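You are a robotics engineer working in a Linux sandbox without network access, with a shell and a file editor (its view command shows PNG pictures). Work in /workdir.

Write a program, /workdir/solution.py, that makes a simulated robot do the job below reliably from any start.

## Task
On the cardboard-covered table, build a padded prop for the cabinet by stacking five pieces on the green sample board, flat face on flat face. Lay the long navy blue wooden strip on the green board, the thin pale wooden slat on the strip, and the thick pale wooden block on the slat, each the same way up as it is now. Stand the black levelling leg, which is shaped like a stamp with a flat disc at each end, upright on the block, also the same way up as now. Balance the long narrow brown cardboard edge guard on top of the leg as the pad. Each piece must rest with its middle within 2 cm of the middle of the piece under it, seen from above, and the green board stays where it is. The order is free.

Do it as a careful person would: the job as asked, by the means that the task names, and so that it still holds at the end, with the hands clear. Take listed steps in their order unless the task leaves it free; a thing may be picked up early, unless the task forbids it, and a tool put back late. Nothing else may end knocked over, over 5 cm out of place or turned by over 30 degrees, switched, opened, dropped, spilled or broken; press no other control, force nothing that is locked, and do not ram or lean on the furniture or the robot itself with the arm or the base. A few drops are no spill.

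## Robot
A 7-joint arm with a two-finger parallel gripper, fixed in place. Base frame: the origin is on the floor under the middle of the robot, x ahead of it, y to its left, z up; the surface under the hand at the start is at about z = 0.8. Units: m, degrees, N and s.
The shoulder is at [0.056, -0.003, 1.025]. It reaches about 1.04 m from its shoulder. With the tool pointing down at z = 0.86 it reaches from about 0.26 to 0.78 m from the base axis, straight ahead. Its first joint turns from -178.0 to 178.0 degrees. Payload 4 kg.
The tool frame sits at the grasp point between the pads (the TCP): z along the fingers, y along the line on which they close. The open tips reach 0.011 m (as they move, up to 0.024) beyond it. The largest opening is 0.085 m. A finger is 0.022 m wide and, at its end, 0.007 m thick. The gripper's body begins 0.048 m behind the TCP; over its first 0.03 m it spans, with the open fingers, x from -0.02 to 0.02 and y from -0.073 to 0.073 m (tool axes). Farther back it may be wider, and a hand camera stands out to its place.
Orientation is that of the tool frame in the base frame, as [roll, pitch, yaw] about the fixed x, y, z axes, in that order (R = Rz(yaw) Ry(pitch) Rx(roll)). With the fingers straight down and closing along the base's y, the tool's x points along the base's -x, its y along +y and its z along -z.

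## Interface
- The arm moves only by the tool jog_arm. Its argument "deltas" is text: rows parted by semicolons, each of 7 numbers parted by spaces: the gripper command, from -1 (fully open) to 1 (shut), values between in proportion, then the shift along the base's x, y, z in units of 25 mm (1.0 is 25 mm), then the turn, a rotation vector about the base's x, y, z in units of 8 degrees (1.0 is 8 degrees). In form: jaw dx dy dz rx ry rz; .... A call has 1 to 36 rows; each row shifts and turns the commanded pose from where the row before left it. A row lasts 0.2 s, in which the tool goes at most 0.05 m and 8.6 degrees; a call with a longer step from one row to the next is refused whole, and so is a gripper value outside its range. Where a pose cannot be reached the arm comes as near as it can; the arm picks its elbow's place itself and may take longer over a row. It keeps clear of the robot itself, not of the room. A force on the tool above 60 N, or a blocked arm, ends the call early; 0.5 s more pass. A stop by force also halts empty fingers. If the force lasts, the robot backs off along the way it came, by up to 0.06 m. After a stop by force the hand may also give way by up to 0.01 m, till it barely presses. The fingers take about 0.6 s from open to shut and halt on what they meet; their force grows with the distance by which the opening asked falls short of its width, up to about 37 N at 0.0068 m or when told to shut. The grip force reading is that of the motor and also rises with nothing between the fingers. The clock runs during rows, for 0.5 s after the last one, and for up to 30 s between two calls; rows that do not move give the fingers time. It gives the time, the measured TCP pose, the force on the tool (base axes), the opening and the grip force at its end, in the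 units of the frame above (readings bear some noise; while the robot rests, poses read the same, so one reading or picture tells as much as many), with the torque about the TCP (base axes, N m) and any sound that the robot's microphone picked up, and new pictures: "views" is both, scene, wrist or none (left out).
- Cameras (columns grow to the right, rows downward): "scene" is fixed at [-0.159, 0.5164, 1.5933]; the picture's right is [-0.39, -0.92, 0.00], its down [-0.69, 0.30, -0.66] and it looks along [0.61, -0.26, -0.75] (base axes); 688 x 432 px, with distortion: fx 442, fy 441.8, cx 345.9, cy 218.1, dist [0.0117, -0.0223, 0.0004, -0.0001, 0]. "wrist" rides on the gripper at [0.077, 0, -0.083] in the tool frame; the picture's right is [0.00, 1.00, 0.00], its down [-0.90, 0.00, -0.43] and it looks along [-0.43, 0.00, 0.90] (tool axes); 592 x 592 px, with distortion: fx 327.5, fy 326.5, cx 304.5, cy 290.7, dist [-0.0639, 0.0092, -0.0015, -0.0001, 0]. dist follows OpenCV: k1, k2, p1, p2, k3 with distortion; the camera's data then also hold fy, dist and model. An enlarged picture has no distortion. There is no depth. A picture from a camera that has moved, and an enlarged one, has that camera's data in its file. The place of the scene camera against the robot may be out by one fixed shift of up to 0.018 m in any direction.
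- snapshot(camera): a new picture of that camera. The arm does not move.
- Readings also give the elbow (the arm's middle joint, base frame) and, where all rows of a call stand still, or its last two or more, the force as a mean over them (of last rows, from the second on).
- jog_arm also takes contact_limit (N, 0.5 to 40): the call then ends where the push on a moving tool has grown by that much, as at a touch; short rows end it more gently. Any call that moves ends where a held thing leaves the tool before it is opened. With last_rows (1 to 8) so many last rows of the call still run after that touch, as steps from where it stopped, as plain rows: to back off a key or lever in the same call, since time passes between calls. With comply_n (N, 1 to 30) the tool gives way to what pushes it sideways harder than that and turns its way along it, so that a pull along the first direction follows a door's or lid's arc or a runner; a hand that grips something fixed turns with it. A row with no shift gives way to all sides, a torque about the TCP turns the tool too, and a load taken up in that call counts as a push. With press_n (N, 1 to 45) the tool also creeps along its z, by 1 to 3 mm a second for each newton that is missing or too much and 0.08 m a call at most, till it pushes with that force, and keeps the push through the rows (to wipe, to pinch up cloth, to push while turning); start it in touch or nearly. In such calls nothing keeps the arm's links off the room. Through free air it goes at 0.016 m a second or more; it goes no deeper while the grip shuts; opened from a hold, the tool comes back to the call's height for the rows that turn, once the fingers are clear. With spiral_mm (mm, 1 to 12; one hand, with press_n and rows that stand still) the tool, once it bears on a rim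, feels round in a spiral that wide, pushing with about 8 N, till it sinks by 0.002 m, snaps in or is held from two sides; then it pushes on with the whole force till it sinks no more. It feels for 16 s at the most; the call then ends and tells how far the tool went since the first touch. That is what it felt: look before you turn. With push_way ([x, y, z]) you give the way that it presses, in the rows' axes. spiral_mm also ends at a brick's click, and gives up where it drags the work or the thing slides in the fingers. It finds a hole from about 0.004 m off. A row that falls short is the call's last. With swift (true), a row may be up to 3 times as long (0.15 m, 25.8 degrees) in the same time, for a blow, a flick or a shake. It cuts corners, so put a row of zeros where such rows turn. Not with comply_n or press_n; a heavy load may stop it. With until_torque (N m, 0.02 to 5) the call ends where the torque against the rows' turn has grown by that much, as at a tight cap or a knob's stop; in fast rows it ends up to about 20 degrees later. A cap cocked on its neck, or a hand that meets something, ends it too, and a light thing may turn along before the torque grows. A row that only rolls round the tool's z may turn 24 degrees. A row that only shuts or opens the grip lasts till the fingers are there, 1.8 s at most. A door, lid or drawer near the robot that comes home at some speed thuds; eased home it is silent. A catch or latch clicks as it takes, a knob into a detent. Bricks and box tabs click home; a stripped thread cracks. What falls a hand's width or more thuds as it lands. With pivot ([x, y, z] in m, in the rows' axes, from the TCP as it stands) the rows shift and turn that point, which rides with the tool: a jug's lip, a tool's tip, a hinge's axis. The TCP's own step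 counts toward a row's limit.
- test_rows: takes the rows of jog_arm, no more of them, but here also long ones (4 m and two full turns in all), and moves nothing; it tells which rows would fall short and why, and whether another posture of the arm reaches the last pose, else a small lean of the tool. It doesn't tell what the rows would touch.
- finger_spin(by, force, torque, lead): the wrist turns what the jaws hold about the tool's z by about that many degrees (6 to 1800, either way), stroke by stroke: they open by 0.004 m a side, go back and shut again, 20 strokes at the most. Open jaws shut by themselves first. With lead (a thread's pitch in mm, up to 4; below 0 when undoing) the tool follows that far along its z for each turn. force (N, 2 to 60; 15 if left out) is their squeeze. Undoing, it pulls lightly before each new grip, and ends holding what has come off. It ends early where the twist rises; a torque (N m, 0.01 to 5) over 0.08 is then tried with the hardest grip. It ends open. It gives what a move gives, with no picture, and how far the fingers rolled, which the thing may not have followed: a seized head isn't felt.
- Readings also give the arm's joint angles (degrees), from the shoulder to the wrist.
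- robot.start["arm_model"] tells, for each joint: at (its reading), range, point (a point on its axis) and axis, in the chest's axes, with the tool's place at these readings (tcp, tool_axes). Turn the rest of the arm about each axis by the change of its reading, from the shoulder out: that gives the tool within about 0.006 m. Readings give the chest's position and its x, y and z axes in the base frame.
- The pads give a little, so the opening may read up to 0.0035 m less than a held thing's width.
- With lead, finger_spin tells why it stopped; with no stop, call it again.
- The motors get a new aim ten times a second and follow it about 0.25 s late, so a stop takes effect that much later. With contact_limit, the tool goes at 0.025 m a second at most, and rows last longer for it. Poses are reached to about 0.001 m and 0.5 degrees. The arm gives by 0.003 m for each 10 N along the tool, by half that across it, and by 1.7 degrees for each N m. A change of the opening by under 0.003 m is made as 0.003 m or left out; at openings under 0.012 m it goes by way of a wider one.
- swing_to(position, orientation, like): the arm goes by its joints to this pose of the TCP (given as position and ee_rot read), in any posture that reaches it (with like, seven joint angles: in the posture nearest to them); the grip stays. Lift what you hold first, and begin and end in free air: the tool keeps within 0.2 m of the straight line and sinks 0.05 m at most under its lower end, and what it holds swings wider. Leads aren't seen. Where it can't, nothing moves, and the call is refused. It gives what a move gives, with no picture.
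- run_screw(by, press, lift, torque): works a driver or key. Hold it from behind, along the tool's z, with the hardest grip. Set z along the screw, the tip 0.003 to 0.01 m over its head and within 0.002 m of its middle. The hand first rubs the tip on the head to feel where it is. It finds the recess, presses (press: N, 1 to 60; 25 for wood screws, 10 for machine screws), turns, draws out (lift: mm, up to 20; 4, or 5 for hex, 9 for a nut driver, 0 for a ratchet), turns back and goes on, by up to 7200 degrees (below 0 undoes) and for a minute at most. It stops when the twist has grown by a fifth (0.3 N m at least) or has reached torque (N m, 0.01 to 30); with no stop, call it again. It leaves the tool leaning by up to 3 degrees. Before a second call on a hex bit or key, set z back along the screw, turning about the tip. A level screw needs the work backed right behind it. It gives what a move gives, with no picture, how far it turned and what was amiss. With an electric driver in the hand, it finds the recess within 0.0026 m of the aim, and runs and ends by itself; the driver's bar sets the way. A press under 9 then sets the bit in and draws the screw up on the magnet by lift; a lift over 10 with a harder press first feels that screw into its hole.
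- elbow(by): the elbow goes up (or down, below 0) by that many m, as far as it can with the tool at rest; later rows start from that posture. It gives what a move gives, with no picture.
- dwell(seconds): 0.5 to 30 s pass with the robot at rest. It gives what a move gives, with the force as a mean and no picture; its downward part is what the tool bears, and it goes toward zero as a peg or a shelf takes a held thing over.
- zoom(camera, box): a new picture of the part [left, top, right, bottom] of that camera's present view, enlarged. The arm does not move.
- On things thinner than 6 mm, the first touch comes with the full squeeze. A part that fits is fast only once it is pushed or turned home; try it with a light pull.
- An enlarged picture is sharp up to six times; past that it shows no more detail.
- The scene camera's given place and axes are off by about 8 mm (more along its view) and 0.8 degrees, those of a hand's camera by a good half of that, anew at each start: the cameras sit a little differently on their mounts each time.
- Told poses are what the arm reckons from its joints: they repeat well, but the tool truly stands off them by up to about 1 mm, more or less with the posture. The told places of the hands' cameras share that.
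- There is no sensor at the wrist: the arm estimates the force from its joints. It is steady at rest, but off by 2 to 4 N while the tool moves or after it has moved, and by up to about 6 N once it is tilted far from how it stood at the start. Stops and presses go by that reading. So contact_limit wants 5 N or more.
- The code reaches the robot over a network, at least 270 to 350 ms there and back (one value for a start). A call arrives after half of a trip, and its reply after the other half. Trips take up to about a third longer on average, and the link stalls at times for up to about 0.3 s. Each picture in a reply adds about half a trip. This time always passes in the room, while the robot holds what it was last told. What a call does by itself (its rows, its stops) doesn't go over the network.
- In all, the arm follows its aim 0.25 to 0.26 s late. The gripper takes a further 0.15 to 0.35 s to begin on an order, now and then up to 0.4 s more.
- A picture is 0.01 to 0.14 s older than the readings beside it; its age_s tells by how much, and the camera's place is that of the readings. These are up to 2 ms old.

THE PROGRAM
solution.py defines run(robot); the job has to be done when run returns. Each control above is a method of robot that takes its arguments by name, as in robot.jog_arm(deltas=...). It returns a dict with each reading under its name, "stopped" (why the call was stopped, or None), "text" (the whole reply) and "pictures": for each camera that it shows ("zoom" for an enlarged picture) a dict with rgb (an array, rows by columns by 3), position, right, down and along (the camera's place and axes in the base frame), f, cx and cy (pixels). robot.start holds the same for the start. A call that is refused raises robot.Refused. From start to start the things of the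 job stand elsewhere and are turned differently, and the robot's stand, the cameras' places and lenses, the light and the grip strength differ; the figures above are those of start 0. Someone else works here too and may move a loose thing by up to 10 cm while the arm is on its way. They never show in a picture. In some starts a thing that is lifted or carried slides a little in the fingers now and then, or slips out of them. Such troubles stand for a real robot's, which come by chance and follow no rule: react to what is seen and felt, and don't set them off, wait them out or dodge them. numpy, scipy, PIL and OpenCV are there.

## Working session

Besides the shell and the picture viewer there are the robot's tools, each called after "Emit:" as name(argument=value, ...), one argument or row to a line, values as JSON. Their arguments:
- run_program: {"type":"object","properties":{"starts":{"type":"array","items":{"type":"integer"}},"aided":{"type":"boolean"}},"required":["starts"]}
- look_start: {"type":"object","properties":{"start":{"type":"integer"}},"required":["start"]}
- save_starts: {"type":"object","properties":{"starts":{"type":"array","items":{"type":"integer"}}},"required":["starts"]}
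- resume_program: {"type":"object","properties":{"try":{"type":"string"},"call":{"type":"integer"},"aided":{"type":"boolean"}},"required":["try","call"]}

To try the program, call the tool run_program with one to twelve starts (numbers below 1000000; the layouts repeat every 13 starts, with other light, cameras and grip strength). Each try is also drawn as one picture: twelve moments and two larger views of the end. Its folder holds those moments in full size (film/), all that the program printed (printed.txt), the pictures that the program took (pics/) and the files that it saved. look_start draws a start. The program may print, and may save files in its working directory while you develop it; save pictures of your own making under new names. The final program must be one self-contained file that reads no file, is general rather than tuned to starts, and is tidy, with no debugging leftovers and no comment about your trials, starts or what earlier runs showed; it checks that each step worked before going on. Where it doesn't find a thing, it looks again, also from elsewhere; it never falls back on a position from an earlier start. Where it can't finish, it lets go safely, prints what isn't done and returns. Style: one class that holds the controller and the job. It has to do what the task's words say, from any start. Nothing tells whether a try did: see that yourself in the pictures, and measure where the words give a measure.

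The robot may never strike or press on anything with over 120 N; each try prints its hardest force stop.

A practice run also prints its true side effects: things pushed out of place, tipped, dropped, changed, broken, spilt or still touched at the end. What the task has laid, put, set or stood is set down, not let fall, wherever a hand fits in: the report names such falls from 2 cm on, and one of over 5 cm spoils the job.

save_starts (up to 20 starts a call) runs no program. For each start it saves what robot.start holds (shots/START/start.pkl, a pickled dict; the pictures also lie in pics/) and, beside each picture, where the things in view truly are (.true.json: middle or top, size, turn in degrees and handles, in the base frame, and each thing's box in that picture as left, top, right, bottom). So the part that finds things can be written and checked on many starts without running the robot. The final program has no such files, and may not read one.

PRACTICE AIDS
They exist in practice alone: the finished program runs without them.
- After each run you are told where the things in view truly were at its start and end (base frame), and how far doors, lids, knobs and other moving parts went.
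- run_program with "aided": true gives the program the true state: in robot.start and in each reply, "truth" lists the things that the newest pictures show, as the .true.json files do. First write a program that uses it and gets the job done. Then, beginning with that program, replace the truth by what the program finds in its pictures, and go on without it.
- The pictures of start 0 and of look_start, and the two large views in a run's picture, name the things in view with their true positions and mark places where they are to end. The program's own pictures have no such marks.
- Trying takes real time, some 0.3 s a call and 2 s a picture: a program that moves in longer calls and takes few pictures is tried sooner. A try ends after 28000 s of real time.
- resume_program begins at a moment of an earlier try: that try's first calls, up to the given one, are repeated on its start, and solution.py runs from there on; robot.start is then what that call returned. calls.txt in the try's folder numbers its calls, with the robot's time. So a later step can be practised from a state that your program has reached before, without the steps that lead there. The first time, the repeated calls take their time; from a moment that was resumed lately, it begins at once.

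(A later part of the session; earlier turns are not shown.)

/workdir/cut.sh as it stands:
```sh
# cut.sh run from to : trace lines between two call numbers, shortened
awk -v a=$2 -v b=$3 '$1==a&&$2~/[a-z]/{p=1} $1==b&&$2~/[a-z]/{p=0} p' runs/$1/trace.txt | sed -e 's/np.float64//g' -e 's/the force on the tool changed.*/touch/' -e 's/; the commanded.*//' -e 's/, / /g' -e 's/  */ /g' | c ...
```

```bash
cd /workdir && cat src/d_room.py src/e_arm.py
```

```text
# ---------------------------------------------------------------- the room

def map_room(views, level, pieces):
    """Distance from the other things on the table, and from marks and steps in its cover.

    A cell is empty if some view sees flat cardboard, tape or floor through it. What is
    left counts where it rises from the table, with a little room for overhanging flaps.
    """
    cell, shape = 0.01, (140, 140, 32)
    places = np.vstack([to_outer(frame, PIECES[name].points) for name, frame in pieces.items()])
    origin = np.r_[places.mean(0)[:2] - 0.7, level + cell]
    cells = np.moveaxis(np.indices(shape), 0, -1) * cell + origin
    empty, filled, marked = (np.zeros(shape, bool) for _ in range(3))
    for view in views:
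        light, red, blue = cv2.split(view.colour)
        cardboard = (light > -0.65) & (np.abs(red - 0.01) < 0.07) & (np.abs(blue + 0.02) < 0.085)
        tape = (light > -0.95) & (red < -0.3) & (blue > 0.2)
        floor = (light > -0.4) & (blue > -0.12)
        patches, _ = ndimage.label(ndimage.binary_opening(cardboard | tape | floor))
        flat = (patches > 0) & (np.bincount(patches.ravel()) > 800)[patches]
        known = view.free.copy()
        for name, frame in pieces.items():
            known *= 1 - covered(view, PIECES[name].parts, frame, 3)
        pixels = project(view, cells.reshape(shape[0], -1, 3))
        for verdict, mask in ((empty, flat), (filled, ~flat),
                              (marked, ndimage.binary_dilation(~flat, iterations=2))):
            verdict |= (sample(known * mask, pixels) > 0.9).reshape(shape)
    rising = np.logical_and.accumulate(~empty, axis=2) & filled[:, :, :1]
    rising &= rising[:, :, 1:2] & (np.linalg.norm(cells[..., :2], axis=-1) > 0.33)
    rising = ndimage.binary_opening(rising, np.ones((2, 2, 1)))
    flaps = ndimage.binary_dilation(rising & rising[:, :, 4:5], np.ones((3, 3, 1)))
    solid = rising | (flaps & filled & ~empty)
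    return SimpleNamespace(
        origin=origin, cell=cell, area=cv2.convexHull(places[:, :2].astype(np.float32)),
        distance=(ndimage.distance_transform_edt(~solid) - 0.5) * cell,
        plain=ndimage.distance_transform_edt(~marked[:, :, 0]) * cell)


def room_distance(room, points):
    cells = (points - room.origin) / room.cell
    above = np.maximum(cells[:, 2] - room.distance.shape[2] + 1, 0) * room.cell
    return ndimage.map_coordinates(room.distance, cells.T, order=1, mode="nearest") + above


# ---------------------------------------------------------------- the arm

def make_arm(start):
    model = start["arm_model"]
    chest = pose(np.array(start["chest axes"]).T, start["chest position"])
    return SimpleNamespace(
        at=np.radians(model["at"]), limits=np.radians(model["range"]),
        pivots=to_outer(chest, np.array(model["point"])),
        axes=unit(np.array(model["axis"])) @ chest[:3, :3].T,
        tool=chest @ pose(np.array(model["tool_axes"]).T, model["tcp"]))


def forward(arm, joints):
    """The tool's pose, and each joint's pivot and axis."""
    turned, shift = np.eye(3), np.zeros(3)
    pivots, axes = np.empty((7, 3)), np.empty((7, 3))
    for i in range(7):
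        pivots[i], axes[i] = turned @ arm.pivots[i] + shift, turned @ arm.axes[i]
        turned = turned @ rotation(arm.axes[i] * (joints[i] - arm.at[i]))
        shift = pivots[i] - turned @ arm.pivots[i]
    return pose(turned, shift) @ arm.tool, pivots, axes


def solve(arm, joints, tool, rounds, hold_swivel=False):
    """Joint angles that reach the pose by the least motion, or None."""
    for _ in range(rounds):
        now, pivots, axes = forward(arm, joints)
        miss = np.r_[(tool - now)[:3, 3], 0.3 * cv2.Rodrigues(tool[:3, :3] @ now[:3, :3].T)[0][:, 0]]
        if np.linalg.norm(miss) < 0.001:
            return joints
        slopes = np.c_[np.cross(axes, now[:3, 3] - pivots), 0.3 * axes].T
        slopes[:, 2] *= not hold_swivel
        step = slopes.T @ np.linalg.solve(slopes @ slopes.T + 1e-4 * np.eye(6), miss)
        joints = joints + step * min(1, 0.3 / np.abs(step).max())
    return None


def slack(arm, joints):
    """Degrees to the nearest joint limit, or to a straight elbow or wrist."""
    room = np.r_[joints - arm.limits[:, 0], arm.limits[:, 1] - joints]
    return np.degrees(min(room.min(), joints[3] - 0.2, abs(joints[5]) + 0.1))


def posture(arm, tool):
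    """Joint angles for a pose with the elbow up and the forearm little twisted, or None."""
    bearing = heading(backed(tool, 0.3)[:3, 3] - arm.pivots[0])
    roll = wrap(heading(tool[:3, 1]) + 90 - bearing)
    options = []
    for bend in (60, -40):
        joints = solve(arm, np.radians([bearing, 15, 0, 95, 0, bend, roll]), tool, 40, True)
        if joints is not None:
            joints = np.radians(wrap(np.degrees(joints)))
            if slack(arm, joints) > 3:
                options.append(joints)
    return min(options, key=lambda joints: abs(joints[4]), default=None)
```

```bash
cd /workdir && sed -n 1,400p src/f_job.py
```

```text
# ---------------------------------------------------------------- the job

class PropBuilder:
    """Drives the robot and builds the stack. A step that fails raises RuntimeError."""

    HOVER = 0.1  # the hand comes to a grip, and leaves it, along its own axis from this far
    # Views round the table: bearing, radius, height, yaw against the bearing, lean.
    SWEEP = [(0, 0.42, 1.18, 150, -5), (20, 0.46, 1.18, 90, 10), (25, 0.5, 1.2, 0, 22),
             (0, 0.5, 1.22, 0, 25), (-25, 0.5, 1.2, 0, 22), (-20, 0.46, 1.18, -90, 10)]

    def __init__(self, robot):
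        self.robot = robot
        self.reading = robot.start
        self.arm = make_arm(robot.start)
        self.jaw = -1.0
        self.mount, self.tint, self.level = np.eye(4), np.zeros(2), 0.8
        self.bearing = None  # of the middle of the work
        self.room = None
        self.leeway = 0.0  # how far a plan may reach into the room's map, which errs on the large side
        self.at = {}  # pose of each piece, as last seen
        self.grasp = None  # the latest grip, which is the tool's pose in the piece's frame
        self.held = None  # name of the piece in the hand

    # ---- moving

    @property
    def tool(self):
        return tool_pose(self.reading)

    def jog(self, poses, look=False, **options):
        """Runs through the poses, one a row; tells whether a stop cut that short."""
        rows = []
        for shift, swing in map(difference, [self.tool] + poses, poses):
            row = (self.jaw, *shift / 0.025, *np.degrees(swing) / 8)
            rows.append(" ".join(f"{value:.4f}" for value in row))
        while rows:
            batch, rows = rows[:36], rows[36:]
            if look and not rows:
                options["views"] = "wrist"
            self.reading = self.robot.jog_arm(deltas=";".join(batch), **options)
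            self.check_hold()
            if self.reading["stopped"]:
                return True
        return False

    def move(self, target, look=False):
        """Goes straight to a pose through free air; with `look`, returns the view there."""
        if self.jog(path(self.tool, target, 0.04, ease=True) + [target], look):
            raise RuntimeError(f"the arm was stopped: {self.reading['stopped']}")
        distance, angle = apart(self.tool, target)
        if distance > 0.012 or angle > 5:
            raise RuntimeError("the arm fell short of its aim")
        return self.view(self.reading) if look else None

    def set_opening(self, opening, look=False):
        self.jaw = float(np.clip(1 - 2 * opening / FULL_OPENING, -1, 1))
        self.jog([self.tool] * 2, look)

    def check_hold(self):
        if self.held and (self.reading["grip_width"] < self.grasp.width - 0.01
                          or "left the tool" in (self.reading["stopped"] or "")):
            name, self.held = self.held, None
            del self.at[name]
            raise RuntimeError(f"the {name} slipped out of the fingers")

    def polar(self, bearing, radius, height):
        return np.r_[self.arm.pivots[0, :2] + radius * direction(bearing)[:2], height]

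    def bearing_of(self, place):
        """Bearing and radius of a place, from the arm's first joint."""
        offset = place[:2] - self.arm.pivots[0, :2]
        return heading(offset), np.linalg.norm(offset)

    def staging(self, tool):
        """The pose high over the table from which the hand comes down to `tool`."""
        bearing, radius = self.bearing_of(tool[:3, 3])
        if tool[2, 2] > -0.6:
            return pose(tool[:3, :3], self.polar(bearing, np.clip(radius, 0.45, 0.55), 1.13))
        return pose(tool_axes(heading(tool[:3, 1]) + 90, 0),
                    self.polar(bearing, np.clip(radius, 0.38, 0.47), 1.14))

    def rise(self):
        """Draws the hand up from between the things on the table."""
        if self.tool[2, 3] < 1.12:
            self.jog(path(self.tool, self.staging(self.tool), 0.04, ease=True))

    def swing(self, target):
        """Goes to a pose high over the table, into the posture with the elbow up. Where the
        swing there is refused, it goes by way of a pose farther out or with the fingers down."""
        self.rise()
        bearing, _ = self.bearing_of(target[:3, 3])
        stops = [shifted(target, out * direction(bearing)) for out in (0, 0.03, 0.06, 0.09)]
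        stops.append(pose(tool_axes(heading(target[:3, 1]) + 90, 0), self.polar(bearing, 0.47, 1.14)))
        for stop in stops:
            joints = posture(self.arm, stop)
            with suppress(self.robot.Refused):
                if joints is not None:
                    self.reading = self.robot.swing_to(
                        position=stop[:3, 3].tolist(), like=np.degrees(joints).tolist(),
                        orientation=Rotation.from_matrix(stop[:3, :3]).as_euler("xyz", True).tolist())
                    break
        if apart(self.tool, target)[0] > 0.012:
            self.move(target)

    # ---- looking

    def view(self, reading):
        view = make_view(reading, self.mount)
        balance(view, self.tint)
        return view

    def tour(self, stations):
        """Takes a picture at each station and returns the readings."""
        poses = [pose(tool_axes(bearing + yaw, lean), self.polar(bearing, radius, height))
                 for bearing, radius, height, yaw, lean in stations]
        self.swing(poses[0])
        self.jaw = -1.0
        readings = []
        for target in poses:
            if not self.jog(path(self.tool, target, 0.045, ease=True) + [target] * 2, look=True):
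                readings.append(self.reading)
        return readings

    def sweep(self, bearing):
        return self.tour([(bearing + station[0], *station[1:]) for station in self.SWEEP])

    def survey(self):
        """Calibrates the hand camera, finds all pieces and maps what else is on the table."""
        scene = self.robot.start["pictures"]["scene"]
        self.bearing, _ = self.bearing_of(on_level(scene["position"], scene["along"], self.level))
        readings = []
        for offset in (0, 25, -25, 60, -60, 0):
            swept = self.bearing + (offset if self.missing() else 0)
            readings += self.sweep(swept)
            views = [self.view(reading) for reading in readings]
            self.mount, self.level = calibrate(views[-12:], self.level) or (self.mount, self.level)
            self.tint = table_tint(views)
            views = [self.view(reading) for reading in readings]
            self.review(views[-len(self.SWEEP):])
            if len(self.at) > 1:
                self.bearing, _ = self.bearing_of(np.mean(list(self.at.values()), 0)[:3, 3])
            if not self.missing() and abs(wrap(self.bearing - swept)) < 15:
                break
        self.require_all()
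        self.room = map_room(views, self.level, self.at)

    def take_stock(self):
        """Looks at the place under the hand from three sides, and farther afield if a piece
        is missing."""
        bearing, radius = self.bearing_of(self.tool[:3, 3])
        station = np.clip(radius - 0.12, 0.37, 0.5)
        lean = np.clip(np.degrees(np.arctan2(radius - station - 0.06, 0.45)) + 14, 5, 32)
        readings = self.tour([(bearing + a, station, 1.19, -a, lean) for a in (20, 0, -20)])
        for offset in (0, 30, -30, None):
            views = [self.view(reading) for reading in readings]
            self.review(views)
            self.check_way_up(views)
            if offset is None or not self.missing():
                break
            readings = self.sweep(self.bearing + offset)
        self.require_all()

    def missing(self):
        return [name for name in ORDER if name not in self.at]

    def require_all(self):
        if self.missing():
            raise LookupError("not found: " + ", ".join(self.missing()))

    def others(self, *names):
        return {name: frame for name, frame in self.at.items() if name not in names}

    def measure(self, name, guess, views, height=0.0015, tilt=0.4, reach=0.014):
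        """Fits a piece that is at rest; a fit far from the guess has to be clearly better."""
        spin = 0.01 if name == "leg" and guess[2, 2] > 0.7 else 20
        near, far = (fit(name, guess, views, self.others(name),
                         (0.05, 0.05, height, tilt, tilt, spin), span) for span in (0.004, reach))
        return far if far.overall > near.overall + 0.05 or far.match > near.match + 0.15 else near

    def review(self, views):
        """Measures the pieces again, from the top down, and searches for those that moved."""
        doubted = {}
        for name in sorted(self.at, key=lambda name: -self.at[name][2, 3]):
            found = self.measure(name, self.at[name], views)
            if found.match > 0.65 and found.support > 3:
                self.at[name] = found.frame
            elif found.visible > 6 and not self.load_on(name):
                doubted[name] = self.at.pop(name)
        for name in ORDER * 2:
            if name not in self.at:
                self.search(name, views, [doubted[name]] if name in doubted else [])

    def check_way_up(self, views):
        """The block's outline is the same upside down, but only its top bears a cross."""
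        if "block" in self.at and not self.load_on("block"):
            frames = self.at["block"], self.at["block"] @ pose(turn("y", 180))
            on_top, beneath = (cross_shown(frame, views, self.others("block")) for frame in frames)
            if on_top < 0.2 or (np.isnan(on_top) and beneath > 0.3):
                self.at["block"] = frames[1]

    def search(self, name, views, guesses):
        """Looks for a piece on the table and on the others, upright or fallen over."""
        floors = [(self.level + 0.002, self.polar(self.bearing, 0.55, 0), 0.6)]
        floors += [(top(other, frame), frame[:3, 3], 0.08) for other, frame in self.at.items()
                   if ORDER.index(other) < ORDER.index(name)]
        fits = [self.measure(name, guess, views, 0.003) for guess in guesses]
        for axes, floor in product(PIECES[name].stances, floors):
            for guess in candidates(name, views, axes, *floor):
                guesses.append(guess)
                fits.append(self.measure(name, guess, views, 0.003))
            if any(found.match > 0.8 and self.plausible(name, found) for found in fits):
                break
        else:
            fits += [self.measure(name, guess, views, 0.02, 12, 0.025) for guess in guesses]
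        fits = [found for found in fits if self.plausible(name, found)]
        if fits:
            self.at[name] = max(fits, key=lambda found: found.match).frame

    def plausible(self, name, found):
        """A good fit that sinks neither into the table nor into another piece."""
        points = to_outer(found.frame, PIECES[name].points)
        return (found.match > 0.62 and found.support > 5 and points[:, 2].min() > self.level - 0.008
                and self.piece_distance(points, self.others(name)) > -0.006)

    # ---- what lies where

    @staticmethod
    def piece_distance(points, pieces):
        return min((distance_to(PIECES[name].parts, to_inner(frame, points)).min()
                    for name, frame in pieces.items()), default=1.0)

    def load_on(self, name):
        """The pieces that lie on this one, and on those."""
        load = []
        for other, frame in self.others(name).items():
            if frame[2, 3] > self.at[name][2, 3] + 0.008 and self.piece_distance(
                    to_outer(frame, PIECES[other].points), {name: self.at[name]}) < 0.005:
                load += [other] + self.load_on(other)
        return load

    def seated(self, name, tolerance):
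        """Whether a piece lies flat and centred on the one that belongs under it."""
        below = ORDER[ORDER.index(name) - 1]
        if name not in self.at or below not in self.at:
            return False
        frame = self.at[name]
        return (gap(frame, self.at[below]) < tolerance and frame[2, 2] > 0.995
                and abs(bottom(name, frame) - top(below, self.at[below])) < 0.008)

    def next_piece(self):
        """The lowest piece that is not in its place; one that bears others gets more leeway."""
        for name in ORDER[1:]:
            if not self.seated(name, 0.016 if self.load_on(name) else 0.01):
                return name
        return None

    # ---- planning

    def clearance(self, tool, opening, pieces, floor):
        """Least distance of the hand from anything; fingertips may come close to `floor`."""
        tips, body = (to_outer(tool, points) for points in hand_points(opening))
        higher = {name: frame for name, frame in pieces.items() if top(name, frame) > floor + 0.003}
        return min(self.piece_distance(tips, higher), self.piece_distance(body, pieces),
                   room_distance(self.room, np.vstack([tips, body])).min() + self.leeway,
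                   body[:, 2].min() - self.level, tips[:, 2].min() - self.level + 0.03)

    def follow(self, joints, poses, pieces):
        """Traces poses with the arm model: the last joint angles and a cost, or None."""
        least = 90
        for tool in poses:
            joints = solve(self.arm, joints, tool, 6)
            if joints is None:
                return None
            least = min(least, slack(self.arm, joints))
            pivots = forward(self.arm, joints)[1]
            forearm = np.linspace(pivots[3], pivots[5], 6)
            if least < 4 or min(self.piece_distance(forearm, pieces),
                                pivots[5, 2] - self.level) < 0.08:
                return None
        return joints, 3 * max(0, 1 - least / 22) ** 2

    @staticmethod
    def crowding(distance):
        """Cost of passing something at this distance."""
        return 4 * max(0, 1 - distance / 0.03) ** 2 if distance > 0.005 else np.inf

    def plan_picks(self, name, frame, pieces):
        """The best grips that the hand can reach without touching anything else."""
        picks, floor = [], bottom(name, frame)
        for tool, width, cost in grips(name, frame):
            opening = FULL_OPENING if tool[2, 2] > -0.6 else min(FULL_OPENING, width + 0.026)
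            hover, staging = backed(tool, self.HOVER), self.staging(tool)
            poses = path(staging, hover, 0.04) + path(hover, tool, 0.025)
            joints = posture(self.arm, staging)
            traced = joints is not None and self.follow(joints, poses, pieces)
            if traced:
                cost += traced[1] + self.crowding(
                    min(self.clearance(p, opening, pieces, floor) for p in poses))
                if np.isfinite(cost):
                    picks.append(SimpleNamespace(
                        tool=tool, grip=np.linalg.inv(frame) @ tool, width=width, opening=opening,
                        staging=staging, joints=traced[0], cost=cost))
        return sorted(picks, key=lambda pick: pick.cost)[:10]

    def plan_carry(self, name, pick, target, pieces):
        """The lowest clear way from a grip to a target: the TCP's height and a cost, or None."""
        start, end = pick.tool, target @ pick.grip
        load = to_inner(pick.grip, PIECES[name].points)
        floor = max(to_outer(tool, load)[:, 2].min() for tool in (start, end))
        for lift in (0.03, 0.05, 0.075, 0.1, 0.135, 0.18, 0.24):
            height = max(start[2, 3], end[2, 3]) + lift
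            lifted, above = at_height(start, height), at_height(end, height)
            across = path(lifted, above, 0.03)
            points = np.vstack([to_outer(p, load) for p in across])
            if min(self.piece_distance(points, pieces), points[:, 2].min() - self.level,
                   room_distance(self.room, points).min() + self.leeway + 0.012) < 0.022:
                continue
            poses = path(start, lifted, 0.03) + across + path(above, end, 0.03)
            if min(self.clearance(p, pick.width, pieces, floor) for p in poses) < 0.005:
                continue
            poses += path(end, backed(end, self.HOVER), 0.03)
            traced = self.follow(pick.joints, poses, pieces)
            return traced and (height, traced[1] + 5 * lift)
        return None

    def plan(self, name, picks, targets, pieces):
        """The best grip, target and way between them, among these other pieces, or None."""
        options = []
        for pick, (target, cost) in product(picks, targets):
            end = target @ pick.grip
            wrist = np.linalg.norm(backed(end, 0.31)[:3, 3] - self.arm.pivots[1])
            if 0.27 < wrist < 0.72 and end[2, 2] < 0.2 and abs(end[2, 1]) < 0.3:
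                cost += pick.cost + apart(pick.tool, end)[1] / 230 + 20 * max(0, 0.36 - wrist)
                options.append((cost, pick, target))
        best = SimpleNamespace(cost=np.inf)
        for cost, pick, target in sorted(options, key=lambda option: option[0])[:120]:
            if cost + 0.3 > best.cost:
                break
            cost += self.crowding(min(
                self.clearance(backed(target @ pick.grip, back), pick.opening, pieces,
                               bottom(name, target)) for back in (0, 0.05, self.HOVER)))
            carry = cost < best.cost and self.plan_carry(name, pick, target, pieces)
            if carry and cost + carry[1] < best.cost:
                best = SimpleNamespace(name=name, pick=pick, target=target, targets=targets,
                                       height=carry[0], cost=cost + carry[1])
        return best if np.isfinite(best.cost) else None

    def replan(self, plan):
        """A new plan for the held piece, as it now sits in the fingers."""
        pick = SimpleNamespace(**vars(self.grasp))
        pick.tool, pick.joints = self.tool, np.radians(self.reading["joint angles"])
        plan = self.plan(self.held, [pick], plan.targets, self.others(self.held))
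        if plan is None:
            raise RuntimeError(f"the {self.held} has shifted too far in the fingers")
        return plan

    def finger_room(self, name, frame, pieces):
        """How far a piece at this pose stays from lying pieces, and from where the fingers
        will have to go to pick them up, seen from above."""
        least = 1.0
        for other, place in pieces.items():
            points = PIECES[other].points
            if ORDER.index(other) > ORDER.index(name) and other != "leg":
                reach = PIECES[other].size[1] / 2 + 0.04
                points = np.vstack([points, [(x, y, 0) for x in (-0.015, 0.015) for y in (-reach, reach)]])
            points = to_outer(place, points)
            points[:, 2] = frame[2, 3]
            least = min(least, self.piece_distance(points, {name: frame}))
        return least

    def stack_targets(self, name, pieces):
        """Poses on top of the stack, those in line with the piece below first."""
        rank = ORDER.index(name)
        below = self.at[ORDER[rank - 1]]
        loose = {other: frame for other, frame in pieces.items() if ORDER.index(other) > rank}
        targets = []
        for angle in range(0, 360, 15):
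            target = resting(name, turn("z", heading(below[:3, 0]) + angle), below[:3, 3],
                             top(ORDER[rank - 1], below))
            cost = 0.0
            if name not in ("leg", "guard"):
                cost = (angle % 180 > 0) + abs(direction(angle)[1]) + self.crowding(
                    self.finger_room(name, target, loose) + 0.002)
            if np.isfinite(cost):
                targets.append((target, cost))
        return targets

    def parking_targets(self, name, stance):
        """Roomy poses on plain table, within the area that the pieces covered at first."""
        pieces, board = self.others(name), self.at["board"]
        targets = []
        for bearing, radius in product(np.arange(-40, 41, 4) + self.bearing, np.arange(0.38, 0.66, 0.03)):
            place = self.polar(bearing, radius, 0)
            if cv2.pointPolygonTest(self.room.area, tuple(place[:2]), True) < 0.0:
                continue
            for yaw in range(0, 180, 30):
                target = resting(name, turn("z", bearing + yaw) @ stance, place, self.level)
                points = to_outer(target, PIECES[name].points)
                free = min(self.finger_room(name, target, pieces), room_distance(self.room, points).min(),
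```

```bash
cd /workdir && sed -n 401,900p src/f_job.py; cat dbg_tail.py; cat build.sh
```

```text
                           np.linalg.norm((points - board[:3, 3])[:, :2], axis=1).min() - 0.085)
                cells = np.round((points - self.room.origin)[:, :2] / self.room.cell).astype(int)
                marked = (self.room.plain[tuple(cells.T)] < 0.005).mean()
                if free > 0.012:
                    targets.append((target, 4 * max(0, 1 - free / 0.07) ** 2 + 4 * marked
                                    + gap(target, self.at[name])))
        targets = sorted(targets, key=lambda target: target[1])[:18]
        return targets + [(pose(turn("z", 180) @ t[:3, :3], t[:3, 3]), cost) for t, cost in targets]

    def plan_stacking(self, name, frame, pieces):
        return self.plan(name, self.plan_picks(name, frame, pieces),
                         self.stack_targets(name, pieces), pieces)

    def plan_parking(self, name):
        """A way to put a piece aside. One that has fallen over goes, if it can, into a pose
        from which the next move can stack it."""
        frame, pieces = self.at[name], self.others(name)
        picks = self.plan_picks(name, frame, pieces)
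        if frame[2, 2] > 0.7:
            return self.plan(name, picks, self.parking_targets(name, np.eye(3)), pieces)
        fallback = None
        for stance in PIECES[name].stances:
            for target in self.parking_targets(name, stance):
                plan = gap(target[0], frame) > 0.03 and self.plan(name, picks, [target], pieces)
                if plan and self.plan_stacking(name, plan.target, pieces):
                    return plan
                fallback = fallback or plan
        return fallback

    def plan_step(self, name):
        """The next move that brings a piece nearer its place, if need be by clearing the way."""
        rank, frame = ORDER.index(name), self.at[name]
        load = set(self.load_on(ORDER[rank - 1]) + self.load_on(name)) - {name}
        if load:
            return self.plan_parking(max(load, key=lambda other: self.at[other][2, 3]))
        plan = self.plan_stacking(name, frame, self.others(name))
        if not plan and frame[2, 2] < 0.7:
            plan = self.plan_parking(name)
        least = plan.cost if plan else np.inf
        for other in ORDER[rank + 1:]:
            unhindered = least > 2.5 and self.plan_stacking(name, frame, self.others(name, other))
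            parking = unhindered and unhindered.cost + 1.5 < least and self.plan_parking(other)
            if parking and unhindered.cost + 1.2 + parking.cost / 3 < least:
                plan, least = parking, unhindered.cost + 1.2 + parking.cost / 3
        return plan

    def choose_plan(self, name):
        """Plans the next move, with as much room around other things as can be had."""
        for leeway in (0.005, 0.02, 0.04):
            self.leeway = leeway
            plan = self.plan_step(name)
            if plan:
                return plan
        raise RuntimeError(f"there is no clear way to move the {name}")

    # ---- handling

    def pick(self, plan):
        """Closes in on a piece, measuring it on the way, and grips it."""
        name, grasp = plan.name, SimpleNamespace(**vars(plan.pick), height=plan.height)
        self.swing(grasp.staging)
        self.grasp = grasp
        self.set_opening(grasp.opening)
        near = 0.06 if name == "leg" else 0.04
        for back in (self.HOVER, near, near, near):
            before = self.at[name]
            view = self.move(backed(before @ grasp.grip, back), look=True)
            found = self.measure(name, before, [view])
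            if found.match < 0.45 and found.visible > 2:
                raise RuntimeError(f"the {name} is not where it was")
            self.at[name] = found.frame
            if back == near and gap(before, found.frame) < 0.003:
                break
        grasp.tool = self.at[name] @ grasp.grip
        self.move(backed(grasp.tool, near))
        self.jog(path(self.tool, grasp.tool, 0.004) + [grasp.tool], contact_limit=8)
        if apart(self.tool, grasp.tool)[0] > 0.007:
            raise RuntimeError(f"the fingers met something on the way to the {name}")
        self.set_opening(0, look=True)
        if not -0.007 < self.reading["grip_width"] - grasp.width < 0.004:
            raise RuntimeError(f"the grip on the {name} has the wrong width")
        in_hand = np.linalg.inv(self.tool) @ self.at[name]
        in_hand[1, 3] = 0
        grasp.grip = np.linalg.inv(in_hand)
        if not self.measure_held(name, self.view(self.reading)) and name != "leg":
            raise RuntimeError(f"the {name} does not sit rightly in the fingers")
        self.held = name

    def measure_held(self, name, view):
        """Finds how a piece sits between the pads, where it may have slid down or pivoted.
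        False if no such pose agrees with the view."""
        def fit_from(grip):
            freedom = (0.007, 0.001, 0.007, 0.7, 0.7 if name == "leg" else 5, 0.7)
            return fit(name, view.tool @ np.linalg.inv(grip), [view], {}, freedom,
                       axes=view.tool[:3, :3])

        found = fit_from(self.grasp.grip)
        if self.held and (found.overall < 0.8 or found.match < 0.4):
            best = max(map(fit_from, slipped_grips(name, self.grasp.grip)),
                       key=lambda other: other.overall + other.match)
            found = best if best.overall + best.match > found.overall + found.match + 0.3 else found
        agrees = found.match > 0.4 or (found.visible < 2 and found.overall > 0.5)
        if agrees:
            self.grasp.grip = np.linalg.inv(found.frame) @ view.tool
        self.at[name] = view.tool @ np.linalg.inv(self.grasp.grip)
        return agrees

    def held_as_planned(self, plan):
        distance, angle = apart(self.grasp.grip, plan.pick.grip)
        return distance < 0.012 and angle < 7

    def carry(self, plan):
        """Takes the held piece over its target and checks on the way that the support is
        still there. False if the piece has shifted so much that the plan no longer holds."""
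        view = self.move(at_height(self.tool, plan.height), look=True)
        self.measure_held(self.held, view)
        way = path(self.tool, at_height(plan.target @ self.grasp.grip, plan.height), 0.02)
        support, stops = ORDER[ORDER.index(self.held) - 1], {len(way) - 1}
        if bottom(self.held, plan.target) > self.level + 0.006:
            stops.update([i for i, tool in enumerate(way) if self.shows(support, tool, view)][-1:])
        for i in sorted(stops):
            if not self.held_as_planned(plan):
                break
            view = self.move(way[i], look=True)
            if self.measure_held(self.held, view) and self.shows(support, self.tool, view):
                found = self.measure(support, self.at[support], [view])
                if found.overall < 0.3 or gap(found.frame, self.at[support]) > 0.015:
                    raise RuntimeError(f"the {support} is not where it was")
        return self.held_as_planned(plan)

    def shows(self, name, tool, view):
        """Whether enough of a piece would show past the held one with the tool at this pose."""
        future = SimpleNamespace(**vars(view))
        future.camera = tool @ np.linalg.inv(view.tool) @ view.camera
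        others = {**self.others(name), self.held: tool @ np.linalg.inv(self.grasp.grip)}
        normals = outline(name, self.at[name], future, others)[1]
        return np.linalg.eigvalsh(normals[:, :2].T @ normals[:, :2]).min() > 8

    def lower(self, plan):
        """Lowers the held piece until it bears at the right height. False if it has shifted
        so much that the plan no longer holds."""
        touched = np.inf
        for _ in range(4):
            rest = plan.target @ self.grasp.grip
            self.move(shifted(rest, UP * np.clip(self.tool[2, 3] - rest[2, 3], 0.012, 0.025)))
            close, through = shifted(rest, 0.008 * UP), shifted(rest, -0.009 * UP)
            if not self.jog(path(self.tool, close, 0.0025) + path(close, through, 0.001),
                            contact_limit=6):
                raise RuntimeError(f"there is nothing under the {self.held}")
            early = self.tool[2, 3] - rest[2, 3]
            if early < 0.003 or (early < 0.009 and abs(self.tool[2, 3] - touched) < 0.002):
                return True
            touched = self.tool[2, 3]
            self.measure_held(self.held, self.move(shifted(self.tool, 0.008 * UP), look=True))
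            if not self.held_as_planned(plan):
                return False
        raise RuntimeError(f"something is in the way under the {self.held}")

    def let_go(self):
        self.held = None
        self.set_opening(self.grasp.opening)

    def transfer(self, plan):
        """Moves a piece as planned and checks how it came to rest."""
        name = plan.name
        self.pick(plan)
        for _ in range(5):
            if self.carry(plan) and self.lower(plan):
                break
            plan = self.replan(plan)
        else:
            raise RuntimeError(f"the {name} keeps shifting in the fingers")
        self.at[name] = plan.target
        self.let_go()
        view = self.move(backed(self.tool, self.HOVER), look=True)
        found = self.measure(name, plan.target, [view])
        if found.match < 0.4:
            raise RuntimeError(f"the {name} does not lie as it was put")
        self.at[name] = found.frame
        self.check_way_up([view])

    def clear_hand(self):
        """Puts a held piece back where it was picked up and draws the open hand away."""
        if self.held:
            origin, height = self.grasp.tool, max(self.tool[2, 3], self.grasp.height)
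            for stop in (at_height(self.tool, height), at_height(origin, height),
                         at_height(origin, min(height, origin[2, 3] + 0.06))):
                self.jog(path(self.tool, stop, 0.03, ease=True))
            self.jog(path(self.tool, at_height(self.tool, self.level), 0.002), contact_limit=6)
            self.at[self.held] = self.tool @ np.linalg.inv(self.grasp.grip)
        if self.jaw == 1:
            self.let_go()
        if self.tool[2, 3] < 1.1:
            self.jog(path(self.tool, backed(self.tool, 0.07), 0.01))

    # ---- the whole job

    def build(self):
        """Moves one piece after another; after any trouble, and at the end, looks over the table."""
        self.survey()
        sure = True
        for _ in range(20):
            try:
                if not sure or self.next_piece() is None:
                    self.clear_hand()
                    self.take_stock()
                name = self.next_piece()
                if name is None:
                    return
                self.transfer(self.choose_plan(name))
                sure = True
            except (RuntimeError, self.robot.Refused) as trouble:
                print(f"Looking again: {trouble}.")
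                sure = False

    def run(self):
        try:
            self.build()
        except (LookupError, RuntimeError, self.robot.Refused) as trouble:
            print(f"Stopping: {trouble}.")
        with suppress(RuntimeError, self.robot.Refused):
            self.clear_hand()
            self.rise()
        undone = [f"the {name} is not on the {below}" for below, name in zip(ORDER, ORDER[1:])
                  if not self.seated(name, 0.02)]
        print("Not done: " + "; ".join(undone) + "." if undone else "The prop is built.")


def run(robot):
    PropBuilder(robot).run()


# ======== development logging only ========
np.set_printoptions(suppress=True)
import json as _json, time as _time, traceback as _tb, builtins as _b
_NAMES={'board':'sage finish sample','strip':'filler offcut','slat':'face frame rail','block':'corner block','leg':'levelling leg','guard':'cardboard edge guard'}
class _Spy:
    def __init__(s,r):
        s.r=r; s.start=r.start; s.Refused=r.Refused; s.log=[]; s.T={}; s.f=open('trace.txt','w'); s.note(r.start,'start',{})
    def w(s,*a): _b.print(*a,file=s.f,flush=True)
    def note(s,r,tag,k):
        for t in r.get('truth',[]): s.T[t['name']]=t
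        s.log.append({a:v for a,v in r.items() if a not in('pictures','arm_model')}|{'tag':tag,'n':len(s.log),'cams':list(r.get('pictures',{}))})
        s.w(len(s.log)-1,tag,r['time'],r['position'],r['ee_rot'],'J',[round(x) for x in r['joint angles']],'F',r['ft_force'],r['grip_width'],r['grasp_force'],r['stopped'] or '',*[l for l in r['text'].split('\n') if any(w in l for w in('reach','heard'))],'PIC' if r.get('pictures') else '')
    def __getattr__(s,name):
        def call(**k):
            tag='/'.join(f.name for f in _tb.extract_stack()[:-1] if f.name in dir(PropBuilder) and f.name not in('run','build','transfer','jog'))
            try: r=getattr(s.r,name)(**k)
            except s.Refused as e: s.w('REFUSED',tag,e); raise
            s.note(r,tag,k); return r
        return call
def run(robot):
    global fit,print
    spy=_Spy(robot); j=PropBuilder(spy); f0=fit; t0=_time.time()
    def print(*a): _b.print(len(spy.log)-1,*a); spy.w('PRINT',*a)
    def show(kind,name,frame,guess,r):
        t=spy.T.get(_NAMES[name]); p=frame[:3,3]
        spy.w(f'      {kind} {name} m{r.match:.2f}/{r.overall:.2f} s{r.support:.0f}/{r.visible:.0f} at',p.round(4),'tilt %.1f'%np.degrees(np.arccos(min(1,frame[2,2]))),'moved',((p-guess[:3,3])*1000).round(1),*(('err',((p-t['centre'])*1000).round(1),t['tilt']) if t else ()))
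    fits=[]
    def fit(*a,**k):
        fits.append(f0(*a,**k)); return fits[-1]
    m0=j.measure; h0=j.measure_held
    def measure(name,guess,views,*a):
        r=m0(name,guess,views,*a); show(f'fit{len(views)}',name,r.frame,guess,r); return r
    def held(name,view):
        fits.clear(); g=view.tool@np.linalg.inv(j.grasp.grip); ok=h0(name,view)
        show(f'held{len(fits)} {ok}',name,j.at[name],g,min(fits,key=lambda f:np.abs(f.frame-j.at[name]).sum())); return ok
    j.measure=measure; j.measure_held=held
    c0=j.choose_plan; r0=j.replan
    def choose(n,again=False):
        p=r0(n) if again else c0(n)
        if again: n=p.name; _b.print(len(spy.log)-1,'replan',n)
        if p:
            m=p.name
            a=j.at[m]@p.pick.grip; b=p.target@p.pick.grip
            f=lambda t:f'r{j.bearing_of(t[:3,3])[1]:.2f} yaw{wrap(heading(t[:3,1])+90-j.bearing_of(t[:3,3])[0]):.0f} lean{np.degrees(np.arcsin(t[2,0])):.0f}'
            spy.w(f'PLAN {n}: {m}({f(a)} > {f(b)} z{bottom(m,p.target):.3f} up{p.height-max(a[2,3],b[2,3]):.2f} c{p.pick.cost:.1f}/{p.cost:.1f})')
            if m!=n: _b.print('park',m)
        return p
    j.choose_plan=choose; j.replan=lambda p:choose(p,True)
    try: j.run()
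    finally:
        fit=f0; _json.dump(spy.log,open('log.json','w'))
        import pickle; pickle.dump((j.mount,j.level,j.tint,j.at),open('cal.pkl','wb'))
        _b.print('calls',len(spy.log),'real',round(_time.time()-t0),'gaps',[round(gap(j.at[a],j.at[b])*1000) for a,b in zip(ORDER,ORDER[1:]) if a in j.at and b in j.at])
cd /workdir && cat src/[a-z]_*.py > sol.py && cat sol.py dbg_tail.py > solution.py
```

```bash
cd /workdir && ls runs/011_start5 runs/011_start5/film && sh cut.sh 011_start5 55 85 | cut -c1-260 && grep -n -i "blocked" runs/011_start5/*.txt | cut -c1-300
```

```text
runs/011_start5:
cal.pkl
calls.txt
film
film.png
log.json
pics
printed.txt
solution.py
trace.txt

runs/011_start5/film:
00_0s.png
01_20s.png
02_52s.png
03_63s.png
04_86s.png
05_105s.png
06_126s.png
07_150s.png
08_182s.png
09_204s.png
10_251s.png
11_294s.png
55 lower 167.4 [0.328 0.3006 0.906] [179.8 0.9 -65.3] J [49 22 2 107 -2 50 -111] F [-1.0 2.1 0.3] 0.0441 27.9 stopped in row 20: touch
56 let_go/set_opening 169.3 [0.3281 0.3006 0.9061] [179.8 0.9 -65.3] J [49 22 2 107 -2 51 -111] F [-0.9 2.0 -0.1] 0.0703 0.0 
57 move 171.2 [0.3286 0.2995 1.0058] [179.8 0.9 -65.3] J [49 15 2 97 -2 68 -112] F [-0.1 1.7 -0.4] 0.0703 0.0 PIC
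 fit1 block m0.73/0.86 s23/27 at [0.3277 0.3007 0.8808] tilt 0.0 moved [ 0.1 -1.8 -0.1] err [-0.3 -0.3 0.8] 0
PLAN leg: leg(r0.78 yaw-3 lean66 > r0.40 yaw-71 lean66 z0.911 up0.03 c0.0/0.5)
58 pick/swing/rise 173.9 [0.3293 0.2991 1.1406] [-179.8 0.5 -65.3] J [49 12 2 76 -1 92 -112] F [-0.5 2.6 0.7] 0.0703 0.1 
59 pick/swing 181.7 [0.4346 0.4027 1.13] [-179.4 -66.0 43.5] J [59 2 10 125 -21 -14 17] F [-0.4 -2.3 0.8] 0.0703 0.1 
60 pick/set_opening 183.4 [0.4345 0.4028 1.13] [-179.4 -66.0 43.5] J [59 2 10 125 -21 -14 17] F [-0.4 -2.3 0.8] 0.0851 0.1 
61 pick/move 186.4 [0.5245 0.5067 0.9134] [179.3 -66.3 44.6] J [52 43 3 115 -6 -45 1] F [-0.4 -3.0 0.8] 0.0851 0.0 PIC
 fit1 leg m0.96/0.99 s22/22 at [0.5925 0.5737 0.855 ] tilt 0.2 moved [-1.9 -0.9 0.3] err [-0.5 -0.3 -0. ] 0
62 pick/move 188.2 [0.5489 0.5313 0.8981] [179.3 -66.3 44.6] J [52 48 3 108 -6 -42 1] F [-0.5 -3.2 1.7] 0.0851 0.0 PIC
 fit1 leg m0.94/0.96 s23/25 at [0.5924 0.5739 0.8554] tilt 0.3 moved [-0. 0.2 0.4] err [-0.6 -0.1 0.4] 0
63 pick/move 189.7 [0.5496 0.5321 0.8981] [-179.4 -66.3 43.4] J [51 48 3 108 -6 -42 0] F [-0.2 -2.4 0.8] 0.0851 0.1 
64 pick 193.8 [0.588 0.5695 0.8733] [-179.5 -66.2 44.0] J [50 54 2 97 -5 -37 0] F [-0.2 -3.1 1.3] 0.0851 0.1 
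65 pick/set_opening 196.4 [0.588 0.5696 0.8738] [-179.4 -66.3 44.0] J [50 54 2 97 -5 -37 0] F [-0.1 -2.9 1.3] 0.0361 27.9 PIC
 held1 True leg m0.96/1.00 s11/11 at [0.5921 0.574 0.855 ] tilt 0.2 moved [-0.3 0. -0.4] err [-0.9 0. -0. ] 0
66 carry/move 198.8 [0.5879 0.57 1.0108] [-179.4 -66.3 44.0] J [51 39 4 94 -6 -20 2] F [-0.2 -1.8 0.1] 0.0361 27.9 PIC
 held1 True leg m0.90/0.97 s11/11 at [0.5918 0.5743 0.9921] tilt 0.3 moved [-0.2 -0.1 0.1] err [-0.2 -0.7 0.1] 0
67 carry/move 204.0 [0.3353 0.3164 1.0094] [-179.5 -65.8 -18.6] J [92 30 4 112 -119 -78 37] F [-0.5 -1.9 -2.2] 0.0353 26.6 PIC
 held1 True leg m0.95/1.00 s10/10 at [0.3413 0.3145 0.9896] tilt 0.2 moved [ 0.6 -0.5 -1. ] err [ 0.3 -0.5 -1.4] 0
 fit1 block m0.67/0.82 s7/7 at [0.3245 0.2994 0.8808] tilt 0.0 moved [-3.2 -1.3 0. ] err [-3.5 -1.6 0.8] 0
68 carry/move 205.5 [0.3231 0.3025 1.0103] [-179.8 -66.1 -21.3] J [93 31 4 112 -122 -81 36] F [0.1 -1.6 -2.2] 0.0353 25.7 PIC
 held1 True leg m0.95/1.00 s10/10 at [0.3291 0.3001 0.9905] tilt 0.2 moved [ 0.1 -0.1 0. ] err [ 0.1 0.1 -0.5] 0
69 lower/move 207.0 [0.3215 0.3027 1.0068] [-179.8 -66.1 -21.2] J [93 31 4 113 -122 -81 35] F [-0.7 -2.4 -1.0] 0.0353 25.4 
70 lower 212.3 [0.3219 0.3042 0.9798] [-179.7 -66.0 -21.9] J [93 35 4 113 -122 -79 31] F [0.6 -2.8 -0.1] 0.0353 25.0 stopped in row 22: touch
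71 let_go/set_opening 214.2 [0.3219 0.3042 0.9799] [-179.4 -65.8 -22.1] J [93 34 4 113 -122 -79 31] F [-0.5 -3.0 -1.3] 0.0851 0.0 
72 move 216.0 [0.244 0.3348 1.018] [-179.0 -65.5 -22.1] J [100 33 0 104 -129 -91 35] F [-0.9 -2.3 -1.1] 0.0851 0.0 stopped in row 5: the arm was blocked (arm near the robot's body)
PRINT Looking again: the arm was stopped: stopped in row 5: the arm was blocked (arm near the robot's body)
73 clear_hand 217.6 [0.235 0.3383 1.0223] [-179.1 -65.6 -22.1] J [100 33 -2 103 -129 -93 35] F [-0.2 -2.9 -0.3] 0.0851 0.1 stopped in row 3: the arm was blocked (arm near the robot's body)
74 take_stock/tour/swing/rise 219.5 [0.2671 0.3995 1.1308] [-179.1 -65.4 -22.2] J [95 31 -1 83 -124 -103 56] F [-0.3 -2.5 -1.1] 0.0851 0.0 
REFUSED take_stock/tour/swing it found no way there; nothing moved
REFUSED take_stock/tour/swing it found no way there; nothing moved
REFUSED take_stock/tour/swing it found no way there; nothing moved
75 take_stock/tour/swing 234.6 [0.119 0.4555 1.19] [-179.9 -7.5 62.4] J [83 16 -2 62 3 95 -22] F [-0.9 1.5 -0.1] 0.0851 0.0 
76 take_stock/tour/swing/move 238.7 [0.1068 0.3668 1.1895] [179.9 -8.0 62.8] J [25 12 -76 77 16 94 -34] F [-0.6 1.8 0.9] 0.0851 0.0 
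77 take_stock/tour 240.2 [0.1075 0.3679 1.1905] [179.9 -8.0 62.9] J [25 12 -75 76 16 94 -34] F [-0.3 1.4 1.2] 0.0851 0.1 PIC
78 take_stock/tour 242.7 [0.2304 0.3276 1.1895] [-179.8 -7.6 62.4] J [0 13 -80 77 15 93 -14] F [-0.2 1.7 0.7] 0.0851 0.1 PIC
79 take_stock/tour 245.2 [0.3321 0.2507 1.1904] [179.9 -7.7 62.7] J [-22 17 -85 76 17 94 3] F [-1.2 2.0 0.4] 0.0851 0.0 PIC
 fit3 leg m0.95/0.97 s67/68 at [0.328 0.3026 0.9612] tilt 0.1 moved [ 0.3 1.9 -0.6] err [1. 0.6 0.2] 0
 fit3 block m0.73/0.77 s39/51 at [0.3284 0.3017 0.8805] tilt 0.0 moved [ 0.8 0.9 -0.3] err [0.4 0.7 0.5] 0
 fit3 slat m0.99/0.99 s67/67 at [0.3278 0.3038 0.8412] tilt 0.0 moved [ 0.2 1.2 -0.1] err [-0.2 0.8 1.2] 90
 fit3 strip m0.67/0.77 s81/83 at [0.3277 0.3036 0.8214] tilt 0.0 moved [0.8 0.8 0.1] err [0.7 0.6 0.4] 0
 fit3 guard m0.93/0.99 s33/35 at [0.4358 0.4713 0.8129] tilt 0.0 moved [0.4 0.5 0.8] err [ 0.8 1.3 -0.1] 0
 fit3 board m0.46/0.57 s8/17 at [0.3275 0.3032 0.8055] tilt 0.1 moved [1.2 1. 0.7] err [ 1.5 1.2 -0.5] 0
PLAN guard: guard(r0.60 yaw52 lean24 > r0.40 yaw52 lean24 z1.012 up0.03 c0.7/0.8)
80 pick/swing 250.9 [0.3568 0.3649 1.1395] [-179.7 0.0 103.1] J [51 22 1 61 0 97 53] F [-0.1 0.8 0.3] 0.0851 0.1 
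81 pick/set_opening 252.7 [0.3567 0.3646 1.1396] [179.9 -0.3 103.0] J [51 22 1 62 0 96 53] F [-0.1 1.1 0.3] 0.054 0.1 
82 pick/move 255.8 [0.4467 0.4237 0.921] [-179.9 -23.7 102.9] J [32 36 -7 86 -23 51 79] F [0.1 2.2 1.4] 0.054 0.0 PIC
 fit1 guard m0.95/1.00 s9/9 at [0.4352 0.4705 0.8128] tilt 0.0 moved [-0.6 -0.9 -0.1] err [ 0.2 0.5 -0.2] 0
83 pick/move 257.7 [0.4398 0.448 0.8661] [-179.9 -23.7 102.9] J [34 41 -8 87 -23 44 79] F [0.2 1.9 2.0] 0.054 0.1 PIC
 fit1 guard m0.89/0.99 s4/4 at [0.4351 0.4696 0.8134] tilt 0.0 moved [-0.1 -0.8 0.6] err [ 0.1 -0.4 0.4] 0
84 pick/move 259.3 [0.4414 0.4462 0.8676] [179.8 -24.4 103.0] J [33 41 -9 88 -24 43 80] F [-0.1 2.2 1.4] 0.054 0.1 
runs/011_start5/printed.txt:1:72 Looking again: the arm was stopped: stopped in row 5: the arm was blocked (arm near the robot's body); the commanded pose is now the measured one.
runs/011_start5/trace.txt:130:72 move 216.0 [0.244, 0.3348, 1.018] [-179.0, -65.5, -22.1] J [100, 33, 0, 104, -129, -91, 35] F [-0.9, -2.3, -1.1] 0.0851 0.0 stopped in row 5: the arm was blocked (arm near the robot's body); the commanded pose is now the measured one PIC
runs/011_start5/trace.txt:131:PRINT Looking again: the arm was stopped: stopped in row 5: the arm was blocked (arm near the robot's body); the commanded pose is now the measured one.
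runs/011_start5/trace.txt:132:73 clear_hand 217.6 [0.235, 0.3383, 1.0223] [-179.1, -65.6, -22.1] J [100, 33, -2, 103, -129, -93, 35] F [-0.2, -2.9, -0.3] 0.0851 0.1 stopped in row 3: the arm was blocked (arm near the robot's body); the commanded pose is now the measured one 
```

```bash
cd /workdir && cat lg.py; cat t6.py; cat t8.py; cat t9.py; cat probe.py; cat cut.sh
```

```text
"""Helpers for runs made with the logging wrapper."""
import json,glob,pickle,numpy as np,cv2,data
from sol import *
import sol
from off import draw,marks,true,toolof
np.set_printoptions(precision=4,suppress=True,linewidth=200)
def load(d):
    log=json.load(open(d+'/log.json')); fs=sorted(glob.glob(d+'/pics/*_wrist.png')); k=0; T={}
    for e in log:
        for t in e.get('truth',[]): T[t['name']]=t
        e['T']={n:T.get(v) for n,v in data.NAMES.items()}
        if 'wrist' in e['cams']: e['wf']=fs[k]; k+=1
    assert k==len(fs),(k,len(fs))
    return log,pickle.load(open(d+'/cal.pkl','rb'))
def view(e,cal):
    v=make_view({**e,'pictures':{'wrist':data.pic(e['wf'])}},cal[0]); balance(v,cal[2]); return v
def arm(s): return make_arm(pickle.load(open(f'shots/{s}/start.pkl','rb')))
from off import *
import time,sys
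class R:
    class Refused(Exception): pass
def job(s):
    d=RUNS[s]; r=R(); r.start=pickle.load(open(f'shots/{s}/start.pkl','rb')); j=PropBuilder(r)
    L=[e for e in data.run(d) if e['tag']=='survey']; V=[view(d,e) for e in L]
    j.mount,j.level,j.tint=CAL[d]; j.bearing=35; j.review(V); j.require_all()
    j.bearing=j.bearing_of(np.mean([f[:3,3] for f in j.at.values()],0))[0]; j.room=map_room(V,j.level,j.at)
    return j
def desc(j,n,p):
    a=j.at[n]@p.pick.grip; b=p.target@p.pick.grip
    f=lambda t:f'r{j.bearing_of(t[:3,3])[1]:.2f} yaw{wrap(heading(t[:3,1])+90-j.bearing_of(t[:3,3])[0]):.0f} lean{np.degrees(np.arcsin(t[2,0])):.0f}'
    return f'{n}({f(a)} > {f(b)} z{bottom(n,p.target):.2f} up{p.height-max(a[2,3],b[2,3]):.2f} c{p.pick.cost:.1f}/{p.cost:.1f})'
def play(j,log=print):
    for k in range(10):
        n=j.next_piece()
        if n is None: return True
        t=time.time()
        try: p=j.choose_plan(n)
        except RuntimeError: p=None
        m=p and p.name
        if p is None: log('   NO PLAN',n,m,round(time.time()-t,1)); return False
        log('  ',desc(j,m,p),round(time.time()-t,1),'s'); j.at[m]=p.target
if __name__=='__main__':
    for s in map(int,sys.argv[1:]):
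        print('layout',s); play(job(s))
"""Held fits over logged runs."""
from lg import *
import sys,time
class R:
    class Refused(Exception): pass
W={'strip':.076,'slat':.06,'block':.044,'leg':.036,'guard':.028}
for d in sys.argv[1:]:
    L,cal=load(d); r=R(); r.start=pickle.load(open('shots/0/start.pkl','rb')); j=PropBuilder(r); out=[]; name=None
    for e in L:
        if 'wf' not in e or e['grasp_force']<10: continue
        v=view(e,cal)
        if e['tag'].startswith('pick'):
            name=min(W,key=lambda n:abs(W[n]-e['grip_width'])); j.grasp=SimpleNamespace(grip=np.linalg.inv(true(name,e['T'][name]))@v.tool)
        j.held=None if e['tag'].startswith('pick') else name
        t=time.time(); ok=j.measure_held(name,v); T=j.at[name]
        err=np.linalg.norm(T[:3,3]-e['T'][name]['centre'])*1000; tilt=np.degrees(np.arccos(min(1,T[2,2])))
        tt=abs(e['T'][name]['tilt']-(90 if name=='slat' else 0))
        if not ok or err>3 or tilt>2 or tt>2: out.append(f"{e['n']} {name} {ok} err{err:.0f} tilt{tilt:.0f}/{tt} {time.time()-t:.1f}s")
    print(d,out)
"""Held fits from a perturbed grip."""
from lg import *
import sys,time
class R:
    class Refused(Exception): pass
W={'strip':.076,'slat':.06,'block':.044,'leg':.036,'guard':.028}
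res={}
for d in sys.argv[1:]:
    L,cal=load(d); r=R(); r.start=pickle.load(open('shots/0/start.pkl','rb')); j=PropBuilder(r)
    for e in L:
        if 'wf' not in e or e['grasp_force']<10 or not e['tag'].startswith('carry') or abs(e['T'][min(W,key=lambda n:abs(W[n]-e['grip_width']))]['tilt']%90)>2: continue
        v=view(e,cal); name=min(W,key=lambda n:abs(W[n]-e['grip_width'])); T=true(name,e['T'][name]); g=np.linalg.inv(T)@v.tool
        for piv,drop,along in ([(0,.004,0),(0,.007,0),(5,.004,0)] if name=='leg' else [(0,.007,0),(0,.014,0),(0,0,.008),(0,0,-.015),(8,.003,0),(-18,.005,0),(18,.005,0),(30,.005,0)]):
            j.grasp=SimpleNamespace(grip=shifted(g,[along,0,-drop])@pose(turn('y',piv)))
            j.held=name; ok=j.measure_held(name,v); F=j.at[name]
            res.setdefault((name,piv,drop,along),[]).append((ok,np.linalg.norm(F[:3,3]-T[:3,3])*1000,np.degrees(np.arccos(min(1,F[2,2])))))
for k,a in res.items():
    a=np.array(a); bad=(a[:,0]>0)&((a[:,1]>4)|(a[:,2]>3)); print(k,len(a),'ok',int(a[:,0].sum()),'wrong',bad.sum(),a[bad,1:].max(0).round(0) if bad.any() else '')

def run(robot):
    import pickle
    r0=robot.start
    A=pickle.loads(ARM); A=SimpleNamespace(**A)
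    def T(r): return pose(Rotation.from_euler("xyz", r["ee_rot"], degrees=True).as_matrix(), r["position"])
    T0=T(r0); q0=r0["joint angles"]
    def go(t,like):
        k=dict(position=t[:3,3].tolist(),orientation=Rotation.from_matrix(t[:3,:3]).as_euler("xyz",True).tolist())
        if like is not None: k['like']=[float(x) for x in like]
        try:
            r=robot.swing_to(**k); return [round(x) for x in r['joint angles']]
        except robot.Refused as e: return None
    def polar(b,r,h): return np.r_[A.pivots[0,:2]+r*direction(b)[:2],h]
    for b,r,h,yaw,lean in [(69,0.37,1.19,-20,13),(69,0.42,1.19,-20,13),(69,0.47,1.14,-20,13),(49,0.47,1.14,0,0),(49,0.37,1.19,0,13),(69,0.5,1.19,-20,31),(29,0.5,1.19,20,31),(49,0.5,1.19,0,31),(49,0.42,1.18,150,-5),(69,0.37,1.13,-20,13)]:
        t=pose(tool_axes(b+yaw,lean),polar(b,r,h)); q=np.degrees(posture(A,t))
        a=go(t,q); print((b,r,h,yaw,lean),q.round(),'->',a)
        if a is None:
            a=go(t,None); print('    no like ->',a)
        if a is not None: print('    back',go(T0,q0))
# cut.sh run from to : trace lines between two call numbers, shortened
awk -v a=$2 -v b=$3 '$1==a&&$2~/[a-z]/{p=1} $1==b&&$2~/[a-z]/{p=0} p' runs/$1/trace.txt | sed -e 's/np.float64//g' -e 's/the force on the tool changed.*/touch/' -e 's/; the commanded.*//' -e 's/, / /g' -e 's/  */ /g' | cut -c1-200
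```

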